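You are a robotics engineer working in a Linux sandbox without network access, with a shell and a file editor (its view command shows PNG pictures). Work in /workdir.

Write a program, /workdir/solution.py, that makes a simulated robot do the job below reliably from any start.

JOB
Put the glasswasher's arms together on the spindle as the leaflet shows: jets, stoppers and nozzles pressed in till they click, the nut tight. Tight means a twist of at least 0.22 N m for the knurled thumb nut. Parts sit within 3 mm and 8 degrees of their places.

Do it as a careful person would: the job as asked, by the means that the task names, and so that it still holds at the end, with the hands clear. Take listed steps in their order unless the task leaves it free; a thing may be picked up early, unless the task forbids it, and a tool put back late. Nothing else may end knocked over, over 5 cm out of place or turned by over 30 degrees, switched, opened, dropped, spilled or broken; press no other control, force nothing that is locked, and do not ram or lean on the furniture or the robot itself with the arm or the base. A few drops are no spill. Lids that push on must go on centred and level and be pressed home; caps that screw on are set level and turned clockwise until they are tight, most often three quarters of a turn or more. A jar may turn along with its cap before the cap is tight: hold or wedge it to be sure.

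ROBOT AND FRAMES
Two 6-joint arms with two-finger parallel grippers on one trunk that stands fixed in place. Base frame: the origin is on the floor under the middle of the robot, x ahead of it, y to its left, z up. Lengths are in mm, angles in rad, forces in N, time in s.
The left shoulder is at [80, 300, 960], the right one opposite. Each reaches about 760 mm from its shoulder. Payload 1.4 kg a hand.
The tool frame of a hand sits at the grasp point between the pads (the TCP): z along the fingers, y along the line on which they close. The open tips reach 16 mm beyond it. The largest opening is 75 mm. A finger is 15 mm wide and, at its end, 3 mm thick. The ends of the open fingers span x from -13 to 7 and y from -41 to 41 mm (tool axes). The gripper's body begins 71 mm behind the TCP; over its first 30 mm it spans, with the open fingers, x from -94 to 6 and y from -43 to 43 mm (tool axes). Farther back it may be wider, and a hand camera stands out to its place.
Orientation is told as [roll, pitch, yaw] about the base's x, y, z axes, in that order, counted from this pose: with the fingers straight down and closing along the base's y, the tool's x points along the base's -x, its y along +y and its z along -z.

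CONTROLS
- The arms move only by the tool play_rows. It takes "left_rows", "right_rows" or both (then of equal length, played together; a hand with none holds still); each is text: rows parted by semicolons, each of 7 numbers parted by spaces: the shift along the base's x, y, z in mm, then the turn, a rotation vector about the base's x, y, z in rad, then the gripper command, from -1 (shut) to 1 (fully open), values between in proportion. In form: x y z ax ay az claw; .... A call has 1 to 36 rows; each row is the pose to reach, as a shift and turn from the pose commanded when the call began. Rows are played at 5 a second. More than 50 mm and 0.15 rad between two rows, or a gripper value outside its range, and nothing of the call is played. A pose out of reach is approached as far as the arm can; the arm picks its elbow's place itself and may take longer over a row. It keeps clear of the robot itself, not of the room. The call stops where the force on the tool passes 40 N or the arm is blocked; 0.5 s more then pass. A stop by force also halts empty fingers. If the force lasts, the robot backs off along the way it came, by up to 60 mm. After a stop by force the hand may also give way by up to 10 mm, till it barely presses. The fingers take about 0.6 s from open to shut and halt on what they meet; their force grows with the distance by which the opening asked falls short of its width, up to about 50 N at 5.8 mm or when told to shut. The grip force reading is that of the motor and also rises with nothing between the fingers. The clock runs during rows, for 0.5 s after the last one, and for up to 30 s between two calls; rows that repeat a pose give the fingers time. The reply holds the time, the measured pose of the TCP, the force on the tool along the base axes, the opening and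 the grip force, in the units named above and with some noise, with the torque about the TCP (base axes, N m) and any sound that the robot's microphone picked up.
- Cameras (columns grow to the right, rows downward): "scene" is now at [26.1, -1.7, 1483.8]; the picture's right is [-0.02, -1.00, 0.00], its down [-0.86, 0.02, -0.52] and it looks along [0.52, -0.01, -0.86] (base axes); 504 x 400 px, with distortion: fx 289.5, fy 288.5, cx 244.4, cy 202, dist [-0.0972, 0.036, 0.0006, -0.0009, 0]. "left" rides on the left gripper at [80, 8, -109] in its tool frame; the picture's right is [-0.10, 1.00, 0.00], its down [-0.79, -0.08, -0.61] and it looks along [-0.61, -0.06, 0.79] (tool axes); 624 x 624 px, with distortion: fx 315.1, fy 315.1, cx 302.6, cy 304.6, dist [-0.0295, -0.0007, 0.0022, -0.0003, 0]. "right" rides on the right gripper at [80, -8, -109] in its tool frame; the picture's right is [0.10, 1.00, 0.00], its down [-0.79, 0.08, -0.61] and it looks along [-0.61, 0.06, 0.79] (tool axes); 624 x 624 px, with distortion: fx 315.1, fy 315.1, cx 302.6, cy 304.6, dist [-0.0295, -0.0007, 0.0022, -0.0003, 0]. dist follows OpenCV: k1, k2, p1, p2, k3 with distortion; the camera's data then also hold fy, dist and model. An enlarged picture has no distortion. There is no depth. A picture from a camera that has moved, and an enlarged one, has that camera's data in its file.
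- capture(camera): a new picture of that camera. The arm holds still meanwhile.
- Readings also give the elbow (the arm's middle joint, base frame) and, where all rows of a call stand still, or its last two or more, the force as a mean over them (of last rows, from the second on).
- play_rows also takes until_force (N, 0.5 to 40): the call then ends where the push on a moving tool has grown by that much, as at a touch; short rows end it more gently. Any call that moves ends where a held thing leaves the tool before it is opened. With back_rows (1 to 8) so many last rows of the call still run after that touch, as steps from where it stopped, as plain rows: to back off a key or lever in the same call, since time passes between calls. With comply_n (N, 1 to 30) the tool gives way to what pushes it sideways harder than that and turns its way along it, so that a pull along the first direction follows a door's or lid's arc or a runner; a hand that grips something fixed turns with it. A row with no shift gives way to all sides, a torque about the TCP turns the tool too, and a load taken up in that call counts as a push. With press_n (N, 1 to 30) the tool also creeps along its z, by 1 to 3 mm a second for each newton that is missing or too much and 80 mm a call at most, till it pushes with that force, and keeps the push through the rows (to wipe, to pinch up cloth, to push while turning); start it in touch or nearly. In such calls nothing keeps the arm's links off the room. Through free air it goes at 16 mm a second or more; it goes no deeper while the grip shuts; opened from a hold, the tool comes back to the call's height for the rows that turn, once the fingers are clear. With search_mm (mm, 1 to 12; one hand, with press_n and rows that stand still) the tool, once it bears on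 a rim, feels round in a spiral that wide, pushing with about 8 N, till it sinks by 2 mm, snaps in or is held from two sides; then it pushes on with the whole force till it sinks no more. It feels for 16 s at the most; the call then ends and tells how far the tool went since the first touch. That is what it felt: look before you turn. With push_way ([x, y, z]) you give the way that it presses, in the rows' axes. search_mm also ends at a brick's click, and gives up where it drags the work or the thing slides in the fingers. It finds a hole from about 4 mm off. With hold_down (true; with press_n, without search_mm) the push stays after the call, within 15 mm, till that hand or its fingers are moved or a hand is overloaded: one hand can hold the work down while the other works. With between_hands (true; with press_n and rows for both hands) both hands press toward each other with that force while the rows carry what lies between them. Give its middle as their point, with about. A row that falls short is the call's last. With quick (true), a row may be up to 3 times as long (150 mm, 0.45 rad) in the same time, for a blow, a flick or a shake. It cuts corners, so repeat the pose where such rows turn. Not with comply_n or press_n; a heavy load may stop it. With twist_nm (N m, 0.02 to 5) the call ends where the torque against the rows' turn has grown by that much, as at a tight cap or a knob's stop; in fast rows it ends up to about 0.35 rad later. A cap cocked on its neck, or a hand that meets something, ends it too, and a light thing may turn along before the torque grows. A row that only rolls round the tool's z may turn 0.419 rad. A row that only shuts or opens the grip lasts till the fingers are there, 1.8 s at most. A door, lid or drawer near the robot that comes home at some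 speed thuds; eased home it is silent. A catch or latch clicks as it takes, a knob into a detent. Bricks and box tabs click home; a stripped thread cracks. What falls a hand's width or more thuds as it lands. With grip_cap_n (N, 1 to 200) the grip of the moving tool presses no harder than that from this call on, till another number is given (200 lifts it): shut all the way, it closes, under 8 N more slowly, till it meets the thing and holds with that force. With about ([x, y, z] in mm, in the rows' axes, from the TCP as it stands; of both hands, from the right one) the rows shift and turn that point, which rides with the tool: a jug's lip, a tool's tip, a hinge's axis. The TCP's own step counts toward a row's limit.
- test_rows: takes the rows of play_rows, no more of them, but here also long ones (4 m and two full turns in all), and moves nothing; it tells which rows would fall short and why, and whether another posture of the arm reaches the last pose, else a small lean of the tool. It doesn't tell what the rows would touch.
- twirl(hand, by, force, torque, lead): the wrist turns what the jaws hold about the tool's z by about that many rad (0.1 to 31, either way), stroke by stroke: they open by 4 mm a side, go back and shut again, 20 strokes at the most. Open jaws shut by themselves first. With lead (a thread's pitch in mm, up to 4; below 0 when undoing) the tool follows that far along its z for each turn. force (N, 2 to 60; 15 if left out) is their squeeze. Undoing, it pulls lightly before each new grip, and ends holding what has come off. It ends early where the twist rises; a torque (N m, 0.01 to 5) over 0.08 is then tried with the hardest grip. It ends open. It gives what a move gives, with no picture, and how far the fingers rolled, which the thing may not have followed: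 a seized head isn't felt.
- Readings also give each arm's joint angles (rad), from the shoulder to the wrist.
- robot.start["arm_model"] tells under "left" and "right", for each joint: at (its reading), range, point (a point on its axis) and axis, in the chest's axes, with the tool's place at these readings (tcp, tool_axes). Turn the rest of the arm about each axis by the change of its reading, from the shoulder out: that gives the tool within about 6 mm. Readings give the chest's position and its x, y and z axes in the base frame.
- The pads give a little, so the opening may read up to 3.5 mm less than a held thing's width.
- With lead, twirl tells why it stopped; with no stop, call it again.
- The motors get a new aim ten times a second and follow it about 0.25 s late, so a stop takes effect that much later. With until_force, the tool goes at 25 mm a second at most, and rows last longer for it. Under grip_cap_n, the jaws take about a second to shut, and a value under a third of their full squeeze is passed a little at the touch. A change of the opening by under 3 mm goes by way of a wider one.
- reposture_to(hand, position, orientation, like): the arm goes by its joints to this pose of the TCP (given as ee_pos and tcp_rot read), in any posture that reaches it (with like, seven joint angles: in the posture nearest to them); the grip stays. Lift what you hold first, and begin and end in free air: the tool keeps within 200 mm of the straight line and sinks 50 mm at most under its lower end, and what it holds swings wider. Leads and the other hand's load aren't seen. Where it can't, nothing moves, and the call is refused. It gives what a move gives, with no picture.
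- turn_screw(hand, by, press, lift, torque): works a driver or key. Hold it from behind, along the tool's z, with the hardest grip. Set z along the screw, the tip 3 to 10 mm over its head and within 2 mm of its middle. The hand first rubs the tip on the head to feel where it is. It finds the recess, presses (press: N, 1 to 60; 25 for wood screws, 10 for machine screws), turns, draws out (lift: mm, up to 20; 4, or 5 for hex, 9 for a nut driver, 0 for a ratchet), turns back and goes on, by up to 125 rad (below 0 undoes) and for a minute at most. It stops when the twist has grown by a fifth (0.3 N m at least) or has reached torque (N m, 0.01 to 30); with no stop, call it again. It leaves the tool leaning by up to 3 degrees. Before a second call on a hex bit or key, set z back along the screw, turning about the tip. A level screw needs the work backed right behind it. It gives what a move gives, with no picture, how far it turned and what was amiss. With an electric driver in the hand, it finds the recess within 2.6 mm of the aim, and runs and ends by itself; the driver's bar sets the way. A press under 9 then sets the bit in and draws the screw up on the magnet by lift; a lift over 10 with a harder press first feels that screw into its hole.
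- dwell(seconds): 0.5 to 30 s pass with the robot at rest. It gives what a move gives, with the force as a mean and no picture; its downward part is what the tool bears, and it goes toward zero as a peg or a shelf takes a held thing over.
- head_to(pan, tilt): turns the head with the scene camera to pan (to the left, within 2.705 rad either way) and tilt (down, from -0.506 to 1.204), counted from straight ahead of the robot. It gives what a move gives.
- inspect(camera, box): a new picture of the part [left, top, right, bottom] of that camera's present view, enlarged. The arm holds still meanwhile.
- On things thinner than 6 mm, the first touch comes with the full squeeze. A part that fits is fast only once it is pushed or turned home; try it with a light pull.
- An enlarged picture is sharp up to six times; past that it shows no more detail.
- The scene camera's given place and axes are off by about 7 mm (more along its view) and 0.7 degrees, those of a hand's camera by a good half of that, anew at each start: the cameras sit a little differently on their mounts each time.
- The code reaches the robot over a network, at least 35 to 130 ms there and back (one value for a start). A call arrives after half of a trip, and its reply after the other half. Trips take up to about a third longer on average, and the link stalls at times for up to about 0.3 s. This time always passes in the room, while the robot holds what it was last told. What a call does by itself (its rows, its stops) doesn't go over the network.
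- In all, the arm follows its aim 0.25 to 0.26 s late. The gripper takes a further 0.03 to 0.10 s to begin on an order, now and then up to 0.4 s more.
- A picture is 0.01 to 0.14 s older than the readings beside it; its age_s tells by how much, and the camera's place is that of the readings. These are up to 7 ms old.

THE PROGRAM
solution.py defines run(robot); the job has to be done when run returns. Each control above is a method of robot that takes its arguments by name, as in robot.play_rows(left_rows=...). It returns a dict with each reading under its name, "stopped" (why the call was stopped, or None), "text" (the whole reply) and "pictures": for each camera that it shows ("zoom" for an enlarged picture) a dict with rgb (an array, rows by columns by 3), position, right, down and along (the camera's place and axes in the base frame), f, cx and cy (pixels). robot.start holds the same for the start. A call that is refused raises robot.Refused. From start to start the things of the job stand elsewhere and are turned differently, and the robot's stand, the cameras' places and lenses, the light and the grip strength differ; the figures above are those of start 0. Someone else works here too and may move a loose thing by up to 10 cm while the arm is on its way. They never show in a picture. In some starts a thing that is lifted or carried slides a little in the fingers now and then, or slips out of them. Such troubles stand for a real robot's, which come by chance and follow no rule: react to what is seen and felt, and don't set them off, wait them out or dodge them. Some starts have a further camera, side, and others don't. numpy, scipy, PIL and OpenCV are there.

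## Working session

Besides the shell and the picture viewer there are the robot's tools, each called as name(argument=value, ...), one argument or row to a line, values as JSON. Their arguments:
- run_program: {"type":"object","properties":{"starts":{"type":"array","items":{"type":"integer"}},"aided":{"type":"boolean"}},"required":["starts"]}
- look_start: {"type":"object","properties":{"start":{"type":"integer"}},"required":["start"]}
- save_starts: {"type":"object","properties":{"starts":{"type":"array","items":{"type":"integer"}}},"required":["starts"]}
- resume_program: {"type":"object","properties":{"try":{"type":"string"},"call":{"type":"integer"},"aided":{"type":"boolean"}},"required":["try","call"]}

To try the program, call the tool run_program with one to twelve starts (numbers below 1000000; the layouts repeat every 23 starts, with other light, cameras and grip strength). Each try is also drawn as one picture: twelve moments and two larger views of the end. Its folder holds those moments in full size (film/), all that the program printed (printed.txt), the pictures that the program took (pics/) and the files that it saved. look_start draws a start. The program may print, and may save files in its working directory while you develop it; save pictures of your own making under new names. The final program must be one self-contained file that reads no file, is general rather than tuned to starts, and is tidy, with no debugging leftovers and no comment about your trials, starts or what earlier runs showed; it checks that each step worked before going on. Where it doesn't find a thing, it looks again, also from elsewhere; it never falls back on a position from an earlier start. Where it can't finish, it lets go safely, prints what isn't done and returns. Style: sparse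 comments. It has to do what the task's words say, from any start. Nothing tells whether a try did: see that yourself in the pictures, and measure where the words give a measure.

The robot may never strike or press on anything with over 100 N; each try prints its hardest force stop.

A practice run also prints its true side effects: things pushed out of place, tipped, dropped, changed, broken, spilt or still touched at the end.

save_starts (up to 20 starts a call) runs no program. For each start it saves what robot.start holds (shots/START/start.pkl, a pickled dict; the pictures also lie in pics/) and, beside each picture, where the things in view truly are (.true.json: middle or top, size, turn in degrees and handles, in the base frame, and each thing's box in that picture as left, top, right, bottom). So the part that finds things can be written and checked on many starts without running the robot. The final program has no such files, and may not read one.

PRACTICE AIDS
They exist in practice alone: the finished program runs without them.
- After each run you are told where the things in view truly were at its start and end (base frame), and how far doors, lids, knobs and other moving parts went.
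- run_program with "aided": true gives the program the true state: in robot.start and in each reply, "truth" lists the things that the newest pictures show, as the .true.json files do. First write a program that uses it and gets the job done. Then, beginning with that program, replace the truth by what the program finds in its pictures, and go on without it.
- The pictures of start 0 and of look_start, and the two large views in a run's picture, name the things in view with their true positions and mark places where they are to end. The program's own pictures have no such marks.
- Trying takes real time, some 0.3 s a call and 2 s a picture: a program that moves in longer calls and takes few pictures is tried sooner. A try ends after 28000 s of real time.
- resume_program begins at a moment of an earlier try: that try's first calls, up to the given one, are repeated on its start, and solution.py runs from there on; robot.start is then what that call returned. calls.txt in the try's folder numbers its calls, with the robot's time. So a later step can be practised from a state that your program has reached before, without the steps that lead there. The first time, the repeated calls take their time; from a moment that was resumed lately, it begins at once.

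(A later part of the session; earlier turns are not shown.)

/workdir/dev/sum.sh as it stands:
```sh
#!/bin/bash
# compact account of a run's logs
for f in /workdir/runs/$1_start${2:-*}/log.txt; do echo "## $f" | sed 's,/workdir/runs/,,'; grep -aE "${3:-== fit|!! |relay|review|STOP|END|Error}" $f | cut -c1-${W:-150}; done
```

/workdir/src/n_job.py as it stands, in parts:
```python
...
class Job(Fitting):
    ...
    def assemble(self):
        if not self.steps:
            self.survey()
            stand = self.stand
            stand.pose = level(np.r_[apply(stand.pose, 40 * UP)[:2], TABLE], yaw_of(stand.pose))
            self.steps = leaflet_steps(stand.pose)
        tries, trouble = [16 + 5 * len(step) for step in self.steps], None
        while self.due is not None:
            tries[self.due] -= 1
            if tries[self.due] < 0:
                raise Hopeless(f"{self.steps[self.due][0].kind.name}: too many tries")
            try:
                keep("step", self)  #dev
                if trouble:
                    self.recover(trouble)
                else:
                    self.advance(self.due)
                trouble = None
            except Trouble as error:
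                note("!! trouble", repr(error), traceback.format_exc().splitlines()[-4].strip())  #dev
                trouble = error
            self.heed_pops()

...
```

run_program(
  starts=[0,1,2,4,5,7,9,11,15,17],
  aided=true,
)

```text
start 0: the program ran to its end; ended at 1019 s after 458 calls; force stops 0; side effects: none; picture: runs/036_start0/film.png
truly, at the start (base frame, mm): plastic wash arm middle [500.0, 148.0, 753.0], turned 8.0 degrees; spacer sleeve middle [442.0, 440.0, 755.0], turned -74.0 degrees; steel rinse arm middle [630.0, 358.0, 751.0], turned 77.0 degrees; bearing bush middle [511.0, 372.0, 746.0], turned -94.0 degrees; bearing bush middle [513.0, 267.0, 746.0], turned 79.0 degrees; knurled thumb nut middle [637.0, -158.0, 749.0], turned -1.0 degrees; yellow wash jet middle [621.0, -502.0, 751.0], turned -176.0 degrees; blue wash jet middle [364.0, -14.0, 751.0], turned -28.0 degrees; blue wash jet middle [359.0, -335.0, 751.0], turned 13.0 degrees; blue wash jet middle [500.0, -256.0, 751.0], turned -88.0 degrees; blue wash jet middle [386.0, -474.0, 751.0], turned 69.0 degrees; yellow wash jet middle [639.0, -398.0, 751.0], turned -26.0 degrees; end stopper middle [456.0, -219.0, 749.0], turned 151.0 degrees; end stopper middle [482.0, -534.0, 749.0], turned 93.0 degrees; red rinse nozzle middle [381.0, -75.0, 751.0], turned -131.0 degrees; red rinse nozzle middle [340.0, -251.0, 751.0], turned -149.0 degrees
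truly, at the end (base frame, mm): plastic wash arm middle [545.0, -51.0, 785.0], turned -90.0 degrees; spacer sleeve middle [545.0, -51.0, 809.0], turned -119.0 degrees; steel rinse arm middle [546.0, -50.0, 836.0], turned 0.0 degrees; bearing bush middle [546.0, -50.0, 848.0], turned -137.0 degrees; bearing bush middle [545.0, -50.0, 766.0], turned 48.0 degrees; knurled thumb nut middle [545.0, -50.0, 872.0], turned -45.0 degrees; yellow wash jet middle [545.0, -167.0, 801.0], turned -148.0 degrees; blue wash jet middle [545.0, -101.0, 801.0], turned -43.0 degrees; blue wash jet middle [545.0, -134.0, 801.0], turned 28.0 degrees; blue wash jet middle [545.0, 32.0, 801.0], turned -147.0 degrees; blue wash jet middle [545.0, -1.0, 801.0], turned 114.0 degrees; yellow wash jet middle [545.0, 65.0, 801.0], turned 18.0 degrees; end stopper middle [545.0, 98.0, 800.0], turned -180.0 degrees; end stopper middle [545.0, -200.0, 800.0], turned 138.0 degrees; red rinse nozzle middle [381.0, -75.0, 751.0], turned -131.0 degrees; red rinse nozzle middle [340.0, -251.0, 751.0], turned -149.0 degrees

start 1: the program ran to its end; ended at 2278 s after 1018 calls; force stops 1, the hardest at 40 N; side effects: none; picture: runs/036_start1/film.png
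truly, at the start (base frame, mm): plastic wash arm middle [528.0, 250.0, 753.0], turned -20.0 degrees; spacer sleeve middle [439.0, 446.0, 755.0], turned -108.0 degrees; steel rinse arm middle [499.0, 371.0, 751.0], turned -1.0 degrees; bearing bush middle [554.0, 532.0, 746.0], turned 179.0 degrees; bearing bush middle [553.0, 441.0, 746.0], turned -78.0 degrees; knurled thumb nut middle [390.0, 49.0, 749.0], turned 100.0 degrees; yellow wash jet middle [587.0, -124.0, 751.0], turned 111.0 degrees; blue wash jet middle [544.0, 0.0, 756.0], turned -17.0 degrees; blue wash jet middle [470.0, -385.0, 751.0], turned 32.0 degrees; blue wash jet middle [394.0, -104.0, 751.0], turned 54.0 degrees; blue wash jet middle [602.0, -378.0, 751.0], turned 165.0 degrees; yellow wash jet middle [644.0, -412.0, 751.0], turned -87.0 degrees; end stopper middle [422.0, -298.0, 749.0], turned 22.0 degrees; end stopper middle [630.0, -173.0, 749.0], turned 125.0 degrees; red rinse nozzle middle [509.0, 90.0, 751.0], turned 160.0 degrees; red rinse nozzle middle [622.0, -57.0, 751.0], turned 51.0 degrees
truly, at the end (base frame, mm): plastic wash arm middle [545.0, 49.0, 785.0], turned -90.0 degrees; spacer sleeve middle [545.0, 50.0, 809.0], turned -153.0 degrees; steel rinse arm middle [545.0, 50.0, 836.0], turned 0.0 degrees; bearing bush middle [545.0, 50.0, 848.0], turned 120.0 degrees; bearing bush middle [545.0, 50.0, 766.0], turned -124.0 degrees; knurled thumb nut middle [545.0, 50.0, 863.0], turned 67.0 degrees; yellow wash jet middle [545.0, -67.0, 801.0], turned 139.0 degrees; blue wash jet middle [545.0, 99.0, 801.0], turned -34.0 degrees; blue wash jet middle [546.0, 132.0, 801.0], turned 153.0 degrees; blue wash jet middle [545.0, -1.0, 801.0], turned 52.0 degrees; blue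 wash jet middle [545.0, -34.0, 801.0], turned -112.0 degrees; yellow wash jet middle [546.0, 165.0, 801.0], turned -55.0 degrees; end stopper middle [544.0, -100.0, 800.0], turned 36.0 degrees; end stopper middle [546.0, 198.0, 800.0], turned 167.0 degrees; red rinse nozzle middle [605.0, 50.0, 851.0], turned 163.0 degrees; red rinse nozzle middle [485.0, 50.0, 851.0], turned 53.0 degrees

start 2: the program ran to its end; ended at 2309 s after 987 calls; force stops 0; side effects: none; picture: runs/036_start2/film.png
truly, at the start (base frame, mm): plastic wash arm middle [521.0, 443.0, 753.0], turned 0.0 degrees; spacer sleeve middle [682.0, 84.0, 755.0], turned -121.0 degrees; steel rinse arm middle [507.0, 206.0, 751.0], turned -44.0 degrees; bearing bush middle [433.0, 368.0, 746.0], turned -80.0 degrees; bearing bush middle [347.0, 111.0, 746.0], turned 153.0 degrees; knurled thumb nut middle [396.0, 35.0, 749.0], turned 88.0 degrees; yellow wash jet middle [415.0, -395.0, 751.0], turned 150.0 degrees; blue wash jet middle [374.0, -303.0, 751.0], turned 167.0 degrees; blue wash jet middle [474.0, -45.0, 756.0], turned 147.0 degrees; blue wash jet middle [535.0, -221.0, 751.0], turned -59.0 degrees; blue wash jet middle [320.0, -184.0, 751.0], turned -109.0 degrees; yellow wash jet middle [596.0, 27.0, 751.0], turned 53.0 degrees; end stopper middle [638.0, -507.0, 749.0], turned -39.0 degrees; end stopper middle [615.0, -209.0, 749.0], turned -54.0 degrees; red rinse nozzle middle [493.0, 35.0, 751.0], turned 151.0 degrees; red rinse nozzle middle [345.0, -86.0, 751.0], turned 66.0 degrees
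truly, at the end (base frame, mm): plastic wash arm middle [545.0, -50.0, 785.0], turned -90.0 degrees; spacer sleeve middle [545.0, -50.0, 809.0], turned -123.0 degrees; steel rinse arm middle [545.0, -50.0, 836.0], turned 0.0 degrees; bearing bush middle [546.0, -50.0, 848.0], turned -126.0 degrees; bearing bush middle [545.0, -50.0, 766.0], turned 122.0 degrees; knurled thumb nut middle [545.0, -50.0, 863.0], turned 58.0 degrees; yellow wash jet middle [545.0, -166.0, 801.0], turned 180.0 degrees; blue wash jet middle [545.0, -100.0, 801.0], turned -178.0 degrees; blue wash jet middle [545.0, 33.0, 801.0], turned 62.0 degrees; blue wash jet middle [545.0, -133.0, 801.0], turned 47.0 degrees; blue wash jet middle [545.0, 0.0, 801.0], turned -78.0 degrees; yellow wash jet middle [545.0, 66.0, 801.0], turned 51.0 degrees; end stopper middle [544.0, 99.0, 800.0], turned 136.0 degrees; end stopper middle [545.0, -199.0, 800.0], turned -75.0 degrees; red rinse nozzle middle [659.0, -49.0, 851.0], turned 150.0 degrees; red rinse nozzle middle [430.0, -51.0, 851.0], turned 20.0 degrees

start 4: the program ran to its end; ended at 1266 s after 563 calls; force stops 0; side effects: none; picture: runs/036_start4/film.png
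truly, at the start (base frame, mm): plastic wash arm middle [557.0, 188.0, 753.0], turned -2.0 degrees; spacer sleeve middle [350.0, -22.0, 755.0], turned 22.0 degrees; steel rinse arm middle [708.0, 376.0, 751.0], turned -107.0 degrees; bearing bush middle [363.0, 86.0, 746.0], turned 94.0 degrees; bearing bush middle [537.0, 417.0, 746.0], turned 139.0 degrees; knurled thumb nut middle [384.0, -280.0, 749.0], turned 133.0 degrees; yellow wash jet middle [462.0, -197.0, 751.0], turned 27.0 degrees; blue wash jet middle [348.0, -229.0, 751.0], turned 142.0 degrees; blue wash jet middle [529.0, -169.0, 756.0], turned 175.0 degrees; blue wash jet middle [476.0, -528.0, 751.0], turned -59.0 degrees; yellow wash jet middle [633.0, -241.0, 751.0], turned 104.0 degrees; end stopper middle [516.0, -502.0, 749.0], turned 176.0 degrees; end stopper middle [612.0, -509.0, 749.0], turned -166.0 degrees; red rinse nozzle middle [413.0, -65.0, 751.0], turned -133.0 degrees; red rinse nozzle middle [673.0, -406.0, 751.0], turned -169.0 degrees; red rinse nozzle middle [362.0, -193.0, 751.0], turned 154.0 degrees
truly, at the end (base frame, mm): plastic wash arm middle [545.0, -50.0, 785.0], turned -90.0 degrees; spacer sleeve middle [545.0, -50.0, 809.0], turned 7.0 degrees; steel rinse arm middle [544.0, -50.0, 836.0], turned 180.0 degrees; bearing bush middle [545.0, -50.0, 766.0], turned 58.0 degrees; bearing bush middle [545.0, -51.0, 848.0], turned 95.0 degrees; knurled thumb nut middle [545.0, -50.0, 872.0], turned 113.0 degrees; yellow wash jet middle [544.0, -166.0, 801.0], turned 27.0 degrees; blue wash jet middle [545.0, 33.0, 801.0], turned -76.0 degrees; blue wash jet middle [545.0, -100.0, 801.0], turned 158.0 degrees; blue wash jet middle [545.0, 0.0, 801.0], turned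 -90.0 degrees; blue wash jet middle [545.0, -133.0, 801.0], turned -15.0 degrees; yellow wash jet middle [546.0, 66.0, 801.0], turned 149.0 degrees; end stopper middle [544.0, -199.0, 800.0], turned -139.0 degrees; end stopper middle [546.0, 99.0, 801.0], turned -107.0 degrees; red rinse nozzle middle [413.0, -65.0, 751.0], turned -133.0 degrees; red rinse nozzle middle [673.0, -406.0, 751.0], turned -169.0 degrees

start 5: the program ran to its end; ended at 1739 s after 818 calls; force stops 0; side effects: none; picture: runs/036_start5/film.png
truly, at the start (base frame, mm): plastic wash arm middle [589.0, 39.0, 753.0], turned -166.0 degrees; spacer sleeve middle [642.0, 196.0, 755.0], turned 6.0 degrees; steel rinse arm middle [441.0, 142.0, 751.0], turned 179.0 degrees; bearing bush middle [377.0, 229.0, 746.0], turned -87.0 degrees; bearing bush middle [412.0, 289.0, 746.0], turned 91.0 degrees; knurled thumb nut middle [644.0, -308.0, 749.0], turned 69.0 degrees; yellow wash jet middle [600.0, -525.0, 751.0], turned -90.0 degrees; blue wash jet middle [369.0, -144.0, 751.0], turned -50.0 degrees; blue wash jet middle [479.0, -241.0, 753.0], turned 135.0 degrees; blue wash jet middle [541.0, -672.0, 751.0], turned -51.0 degrees; blue wash jet middle [603.0, -576.0, 751.0], turned -6.0 degrees; yellow wash jet middle [282.0, -316.0, 751.0], turned 115.0 degrees; end stopper middle [553.0, -282.0, 749.0], turned 163.0 degrees; end stopper middle [431.0, -279.0, 749.0], turned -60.0 degrees; red rinse nozzle middle [599.0, -441.0, 751.0], turned -180.0 degrees; red rinse nozzle middle [420.0, -675.0, 751.0], turned -124.0 degrees
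truly, at the end (base frame, mm): plastic wash arm middle [495.0, -200.0, 785.0], turned -90.0 degrees; spacer sleeve middle [495.0, -201.0, 809.0], turned -25.0 degrees; steel rinse arm middle [496.0, -200.0, 836.0], turned 180.0 degrees; bearing bush middle [496.0, -200.0, 766.0], turned -129.0 degrees; bearing bush middle [495.0, -200.0, 848.0], turned 46.0 degrees; knurled thumb nut middle [495.0, -200.0, 863.0], turned 37.0 degrees; yellow wash jet middle [495.0, -84.0, 801.0], turned -29.0 degrees; blue wash jet middle [495.0, -150.0, 801.0], turned -49.0 degrees; blue wash jet middle [495.0, -250.0, 801.0], turned -165.0 degrees; blue wash jet middle [495.0, -283.0, 801.0], turned -9.0 degrees; blue wash jet middle [495.0, -117.0, 801.0], turned 51.0 degrees; yellow wash jet middle [495.0, -316.0, 801.0], turned 114.0 degrees; end stopper middle [495.0, -349.0, 800.0], turned 165.0 degrees; end stopper middle [494.0, -51.0, 800.0], turned -15.0 degrees; red rinse nozzle middle [559.0, -199.0, 854.0], turned -166.0 degrees; red rinse nozzle middle [436.0, -200.0, 851.0], turned -62.0 degrees

start 7: the program ran to its end; ended at 1609 s after 769 calls; force stops 0; side effects: none; picture: runs/036_start7/film.png
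truly, at the start (base frame, mm): plastic wash arm middle [525.0, 235.0, 753.0], turned 0.0 degrees; spacer sleeve middle [411.0, 160.0, 755.0], turned 46.0 degrees; steel rinse arm middle [482.0, 312.0, 751.0], turned 175.0 degrees; bearing bush middle [373.0, 92.0, 746.0], turned -35.0 degrees; bearing bush middle [741.0, 385.0, 746.0], turned 8.0 degrees; knurled thumb nut middle [443.0, -75.0, 749.0], turned -59.0 degrees; yellow wash jet middle [526.0, -464.0, 751.0], turned 50.0 degrees; blue wash jet middle [345.0, -140.0, 751.0], turned 117.0 degrees; blue wash jet middle [595.0, -167.0, 751.0], turned 99.0 degrees; blue wash jet middle [650.0, -345.0, 751.0], turned 73.0 degrees; blue wash jet middle [421.0, -19.0, 751.0], turned 156.0 degrees; yellow wash jet middle [603.0, -303.0, 751.0], turned 135.0 degrees; end stopper middle [423.0, -448.0, 749.0], turned -121.0 degrees; end stopper middle [549.0, -162.0, 749.0], turned 12.0 degrees; red rinse nozzle middle [458.0, -122.0, 751.0], turned 91.0 degrees; red rinse nozzle middle [376.0, -216.0, 751.0], turned -158.0 degrees
truly, at the end (base frame, mm): plastic wash arm middle [545.0, 0.0, 785.0], turned -90.0 degrees; spacer sleeve middle [545.0, 0.0, 809.0], turned 32.0 degrees; steel rinse arm middle [545.0, -1.0, 836.0], turned -180.0 degrees; bearing bush middle [544.0, 0.0, 766.0], turned -34.0 degrees; bearing bush middle [741.0, 385.0, 746.0], turned 8.0 degrees; knurled thumb nut middle [443.0, -75.0, 749.0], turned -59.0 degrees; yellow wash jet middle [544.0, -116.0, 801.0], turned 80.0 degrees; blue wash jet middle [545.0, -50.0, 801.0], turned 116.0 degrees; blue wash jet middle [545.0, -83.0, 801.0], turned 112.0 degrees; blue wash jet middle [545.0, 83.0, 801.0], turned 121.0 degrees;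 blue wash jet middle [545.0, 50.0, 801.0], turned 142.0 degrees; yellow wash jet middle [546.0, 116.0, 801.0], turned -165.0 degrees; end stopper middle [546.0, 149.0, 800.0], turned -61.0 degrees; end stopper middle [544.0, -149.0, 800.0], turned 88.0 degrees; red rinse nozzle middle [458.0, -122.0, 751.0], turned 91.0 degrees; red rinse nozzle middle [376.0, -216.0, 751.0], turned -158.0 degrees

start 9: the program ran to its end; ended at 974 s after 397 calls; force stops 0; side effects: none; picture: runs/036_start9/film.png
truly, at the start (base frame, mm): plastic wash arm middle [562.0, 79.0, 753.0], turned 5.0 degrees; spacer sleeve middle [479.0, 161.0, 755.0], turned -154.0 degrees; steel rinse arm middle [493.0, 263.0, 751.0], turned 159.0 degrees; bearing bush middle [371.0, -15.0, 746.0], turned 73.0 degrees; bearing bush middle [468.0, -61.0, 746.0], turned -110.0 degrees; knurled thumb nut middle [378.0, -107.0, 749.0], turned -71.0 degrees; yellow wash jet middle [547.0, -267.0, 756.0], turned -9.0 degrees; blue wash jet middle [650.0, -157.0, 756.0], turned -41.0 degrees; blue wash jet middle [451.0, -195.0, 751.0], turned 76.0 degrees; blue wash jet middle [494.0, -619.0, 751.0], turned 28.0 degrees; blue wash jet middle [644.0, -518.0, 751.0], turned -146.0 degrees; yellow wash jet middle [418.0, -559.0, 751.0], turned -43.0 degrees; end stopper middle [378.0, -393.0, 749.0], turned -133.0 degrees; end stopper middle [387.0, -466.0, 749.0], turned 101.0 degrees; red rinse nozzle middle [392.0, -522.0, 751.0], turned 17.0 degrees; red rinse nozzle middle [542.0, -227.0, 756.0], turned 21.0 degrees
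truly, at the end (base frame, mm): plastic wash arm middle [544.0, -151.0, 785.0], turned 90.0 degrees; spacer sleeve middle [479.0, 161.0, 755.0], turned -154.0 degrees; steel rinse arm middle [493.0, 263.0, 751.0], turned 159.0 degrees; bearing bush middle [371.0, -15.0, 746.0], turned 73.0 degrees; bearing bush middle [545.0, -150.0, 766.0], turned -124.0 degrees; knurled thumb nut middle [378.0, -107.0, 749.0], turned -71.0 degrees; yellow wash jet middle [399.0, 119.0, 748.0], turned -24.0 degrees; blue wash jet middle [650.0, -157.0, 756.0], turned -41.0 degrees; blue wash jet middle [544.0, -201.0, 801.0], turned 16.0 degrees; blue wash jet middle [544.0, -234.0, 801.0], turned 59.0 degrees; blue wash jet middle [544.0, -101.0, 801.0], turned -117.0 degrees; yellow wash jet middle [544.0, -267.0, 801.0], turned -58.0 degrees; end stopper middle [378.0, -393.0, 749.0], turned -133.0 degrees; end stopper middle [387.0, -466.0, 749.0], turned 101.0 degrees; red rinse nozzle middle [392.0, -522.0, 751.0], turned 17.0 degrees; red rinse nozzle middle [440.0, -58.0, 751.0], turned 36.0 degrees

start 11: the program ran to its end; ended at 1042 s after 487 calls; force stops 0; side effects: none; picture: runs/036_start11/film.png
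truly, at the start (base frame, mm): plastic wash arm middle [550.0, 238.0, 753.0], turned -175.0 degrees; spacer sleeve middle [375.0, 141.0, 755.0], turned -68.0 degrees; steel rinse arm middle [545.0, 352.0, 751.0], turned 15.0 degrees; bearing bush middle [442.0, 467.0, 746.0], turned -87.0 degrees; bearing bush middle [378.0, 18.0, 746.0], turned -127.0 degrees; knurled thumb nut middle [411.0, -85.0, 749.0], turned -14.0 degrees; yellow wash jet middle [396.0, -297.0, 751.0], turned -161.0 degrees; blue wash jet middle [486.0, 67.0, 751.0], turned 5.0 degrees; blue wash jet middle [404.0, -466.0, 751.0], turned 35.0 degrees; blue wash jet middle [617.0, -366.0, 751.0], turned -68.0 degrees; blue wash jet middle [652.0, -298.0, 751.0], turned -91.0 degrees; yellow wash jet middle [434.0, -265.0, 763.0], turned -2.0 degrees; end stopper middle [427.0, -146.0, 749.0], turned 131.0 degrees; end stopper middle [605.0, -487.0, 749.0], turned 77.0 degrees; red rinse nozzle middle [572.0, -86.0, 756.0], turned -138.0 degrees; red rinse nozzle middle [339.0, -232.0, 751.0], turned 114.0 degrees
truly, at the end (base frame, mm): plastic wash arm middle [545.0, -1.0, 785.0], turned 90.0 degrees; spacer sleeve middle [545.0, -1.0, 809.0], turned -68.0 degrees; steel rinse arm middle [545.0, 0.0, 836.0], turned 0.0 degrees; bearing bush middle [545.0, -1.0, 848.0], turned -102.0 degrees; bearing bush middle [545.0, -1.0, 766.0], turned -148.0 degrees; knurled thumb nut middle [545.0, 0.0, 872.0], turned -34.0 degrees; yellow wash jet middle [545.0, 115.0, 801.0], turned -132.0 degrees; blue wash jet middle [545.0, 49.0, 801.0], turned 6.0 degrees; blue wash jet middle [545.0, -51.0, 801.0], turned 96.0 degrees; blue wash jet middle [545.0, -84.0, 801.0], turned -38.0 degrees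; blue wash jet middle [545.0, 82.0, 801.0], turned -47.0 degrees; yellow wash jet middle [545.0, -117.0, 801.0], turned 12.0 degrees; end stopper middle [545.0, -150.0, 800.0], turned 132.0 degrees; end stopper middle [545.0, 148.0, 800.0], turned 137.0 degrees; red rinse nozzle middle [366.0, 46.0, 751.0], turned -108.0 degrees; red rinse nozzle middle [339.0, -232.0, 751.0], turned 114.0 degrees

start 15: the program ran to its end; ended at 1730 s after 753 calls; force stops 0; side effects: none; picture: runs/036_start15/film.png
truly, at the start (base frame, mm): plastic wash arm middle [527.0, 254.0, 753.0], turned -6.0 degrees; spacer sleeve middle [471.0, 491.0, 755.0], turned -122.0 degrees; steel rinse arm middle [523.0, 358.0, 751.0], turned 0.0 degrees; bearing bush middle [438.0, 116.0, 746.0], turned -148.0 degrees; bearing bush middle [620.0, 417.0, 746.0], turned 81.0 degrees; knurled thumb nut middle [657.0, -40.0, 749.0], turned 51.0 degrees; yellow wash jet middle [529.0, -115.0, 748.0], turned -176.0 degrees; blue wash jet middle [606.0, -76.0, 751.0], turned 130.0 degrees; blue wash jet middle [447.0, -124.0, 751.0], turned -161.0 degrees; blue wash jet middle [519.0, 120.0, 753.0], turned 19.0 degrees; yellow wash jet middle [383.0, -197.0, 751.0], turned 80.0 degrees; end stopper middle [576.0, -403.0, 749.0], turned -64.0 degrees; end stopper middle [371.0, -308.0, 749.0], turned -27.0 degrees; red rinse nozzle middle [497.0, -102.0, 751.0], turned -110.0 degrees; red rinse nozzle middle [395.0, -128.0, 751.0], turned 158.0 degrees; red rinse nozzle middle [648.0, -193.0, 751.0], turned 165.0 degrees
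truly, at the end (base frame, mm): plastic wash arm middle [545.0, 50.0, 785.0], turned -90.0 degrees; spacer sleeve middle [546.0, 50.0, 809.0], turned 177.0 degrees; steel rinse arm middle [544.0, 50.0, 836.0], turned 0.0 degrees; bearing bush middle [545.0, 50.0, 848.0], turned -103.0 degrees; bearing bush middle [546.0, 50.0, 766.0], turned 31.0 degrees; knurled thumb nut middle [691.0, -14.0, 749.0], turned 11.0 degrees; blue wash jet middle [545.0, -33.0, 801.0], turned 130.0 degrees; blue wash jet middle [544.0, 100.0, 801.0], turned -129.0 degrees; blue wash jet middle [545.0, 0.0, 801.0], turned -103.0 degrees; blue wash jet middle [544.0, 133.0, 801.0], turned 166.0 degrees; yellow wash jet middle [545.0, -66.0, 801.0], turned 95.0 degrees; end stopper middle [544.0, 199.0, 800.0], turned 28.0 degrees; end stopper middle [545.0, -99.0, 800.0], turned -11.0 degrees; red rinse nozzle middle [648.0, 105.0, 751.0], turned 89.0 degrees; red rinse nozzle middle [497.0, -102.0, 751.0], turned -110.0 degrees; red rinse nozzle middle [395.0, -128.0, 751.0], turned 158.0 degrees

start 17: the program ran to its end; ended at 2320 s after 1094 calls; force stops 0; side effects: none; picture: runs/036_start17/film.png
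truly, at the start (base frame, mm): plastic wash arm middle [342.0, 66.0, 753.0], turned -88.0 degrees; spacer sleeve middle [645.0, 138.0, 755.0], turned -16.0 degrees; steel rinse arm middle [547.0, 307.0, 751.0], turned -16.0 degrees; bearing bush middle [419.0, 155.0, 746.0], turned 11.0 degrees; bearing bush middle [453.0, 446.0, 746.0], turned -33.0 degrees; knurled thumb nut middle [353.0, -407.0, 749.0], turned 103.0 degrees; yellow wash jet middle [396.0, -323.0, 751.0], turned -167.0 degrees; blue wash jet middle [554.0, 34.0, 756.0], turned 31.0 degrees; blue wash jet middle [640.0, -126.0, 751.0], turned -116.0 degrees; blue wash jet middle [404.0, -471.0, 751.0], turned 92.0 degrees; blue wash jet middle [515.0, -181.0, 751.0], turned -88.0 degrees; yellow wash jet middle [397.0, -83.0, 751.0], turned -49.0 degrees; end stopper middle [644.0, -296.0, 749.0], turned 156.0 degrees; end stopper middle [397.0, -177.0, 749.0], turned -134.0 degrees; red rinse nozzle middle [478.0, 59.0, 751.0], turned 168.0 degrees; red rinse nozzle middle [456.0, -74.0, 751.0], turned -25.0 degrees
truly, at the end (base frame, mm): plastic wash arm middle [545.0, 0.0, 785.0], turned -90.0 degrees; spacer sleeve middle [545.0, 0.0, 809.0], turned -1.0 degrees; steel rinse arm middle [544.0, 0.0, 836.0], turned 0.0 degrees; bearing bush middle [545.0, 1.0, 766.0], turned 1.0 degrees; bearing bush middle [545.0, 0.0, 848.0], turned -77.0 degrees; knurled thumb nut middle [545.0, 0.0, 863.0], turned 127.0 degrees; yellow wash jet middle [545.0, -116.0, 801.0], turned -151.0 degrees; blue wash jet middle [545.0, 50.0, 801.0], turned 93.0 degrees; blue wash jet middle [545.0, 83.0, 801.0], turned -86.0 degrees; blue wash jet middle [545.0, -50.0, 801.0], turned 153.0 degrees; blue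 wash jet middle [545.0, -83.0, 801.0], turned -88.0 degrees; yellow wash jet middle [544.0, 116.0, 801.0], turned -19.0 degrees; end stopper middle [544.0, 149.0, 800.0], turned -59.0 degrees; end stopper middle [545.0, -149.0, 800.0], turned -134.0 degrees; red rinse nozzle middle [429.0, 0.0, 851.0], turned 115.0 degrees; red rinse nozzle middle [604.0, 0.0, 851.0], turned -53.0 degrees
```

```bash
cd /workdir; W=140 dev/sum.sh 036 '' '!! (t|s)|STOP|END|Error|shove' | sed -E 's/ t[0-9]+ c[0-9]+\]/]/; s/\(<<run.*at 0x[0-9a-f]*>\)//; s/~*\^+~*//; s/!! trouble //; s/ +/ /g; s/stopped = self.send.*/send/' | awk '/^##/{print ""; print; next} {printf "%s; ", $0}'
```

```text
## 036_start0/log.txt
[85] Missing ; [433] Trouble('out of reach') ; [437] Trouble('out of reach') ; [440] Trouble('out of reach') ; [443] Trouble('out of reach') ; [446] Trouble('out of reach') ; [448] Trouble('out of reach') ; [450] Trouble('out of reach') ; [452] Trouble('out of reach') ; [454] Trouble('out of reach') ; [456] Trouble('out of reach') ; [457] STOP Hopeless('nut: too many tries'); [458] END left 5 ['nut'] wall 36.30 MB 236; 
## 036_start1/log.txt
[619] Missing ; [747] Missing send; [786] Trouble('no way to put it down') ; [855] Trouble('no way to put it down') ; [1018] END left 0 [] wall 80.95 MB 230; 
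## 036_start11/log.txt
[388] Missing send; [460] Trouble('out of reach') ; [464] Trouble('out of reach') ; [467] Trouble('out of reach') ; [470] Trouble('out of reach') ; [473] Trouble('out of reach') ; [476] Trouble('out of reach') ; [479] Trouble('out of reach') ; [481] Trouble('out of reach') ; [483] Trouble('out of reach') ; [485] Trouble('out of reach') ; [486] STOP Hopeless('nut: too many tries'); [487] END left 5 ['nut'] wall 35.31 MB 230; 
## 036_start15/log.txt
[100] Missing ; [137] Missing ; [163] Trouble('stopped on the way') ; [170] Trouble('it lies otherwise') ; [188] Trouble('no way to put it down') ; [213] Missing ; [328] Trouble('it lies otherwise') ; [333] Missing ; [360] Trouble('it lies otherwise') ; [665] Missing ; [689] Missing ; [710] Missing ; [731] Missing ; [752] STOP Hopeless('nut: no way to get at it'); [753] END left 5 ['nut'] wall 56.81 MB 229; 
## 036_start17/log.txt
[307] Missing send; [398] Missing ; [436] Trouble('the hand does not settle') ; [470] Trouble('no way to put it down') ; [986] Trouble('it does not go in') ; [1094] END left 0 [] wall 83.22 MB 232; 
## 036_start2/log.txt
[102] Trouble('no way to put it down') ; [329] Missing ; [415] Missing ; [459] Missing ; [583] Trouble('no way to put it down') ; [987] END left 0 [] wall 82.21 MB 233; 
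## 036_start4/log.txt
[87] Missing ; [399] Missing ; [538] Trouble('out of reach') ; [542] Trouble('out of reach') ; [545] Trouble('out of reach') ; [548] Trouble('out of reach') ; [551] Trouble('out of reach') ; [553] Trouble('out of reach') ; [555] Trouble('out of reach') ; [557] Trouble('out of reach') ; [559] Trouble('out of reach') ; [561] Trouble('out of reach') ; [562] STOP Hopeless('nut: too many tries'); [563] END left 5 ['nut'] wall 42.61 MB 233; 
## 036_start5/log.txt
[683] Trouble('it does not go in') ; [818] END left 0 [] wall 66.05 MB 238; 
## 036_start7/log.txt
[172] Trouble('no way to put it down') ; [293] Trouble('no way to put it down') ; [453] Missing ; [486] Missing ; [518] Missing ; [550] Missing ; [582] Missing ; [612] Missing ; [642] Missing ; [673] Missing ; [707] Missing ; [737] Missing ; [768] Missing ; [768] STOP Hopeless('bush: too many tries'); [769] END left 6 ['bush'] wall 49.42 MB 232; 
## 036_start9/log.txt
[155] Missing send; [228] Missing ; [313] Missing ; [333] Missing ; [354] Missing ; [375] Missing ; [396] STOP Hopeless('blue jet: no way to get at it'); [397] END left 12 ['blue jet'] wall 33.39 MB 241; 
```

```bash
cd /workdir && ls && wc -l src/*
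```

```text
build.sh
dev
pics
runs
shots
solution.py
src
start0
   181 src/a_geometry.py
   136 src/b_kinematics.py
    76 src/c_shapes.py
   108 src/d_models.py
   211 src/e_edges.py
   170 src/f_calibration.py
   209 src/g_arm.py
    84 src/h_scene.py
   200 src/i_finding.py
   158 src/j_hand.py
   405 src/k_plans.py
   133 src/l_watch.py
   241 src/m_handling.py
   464 src/n_job.py
  2776 total
```

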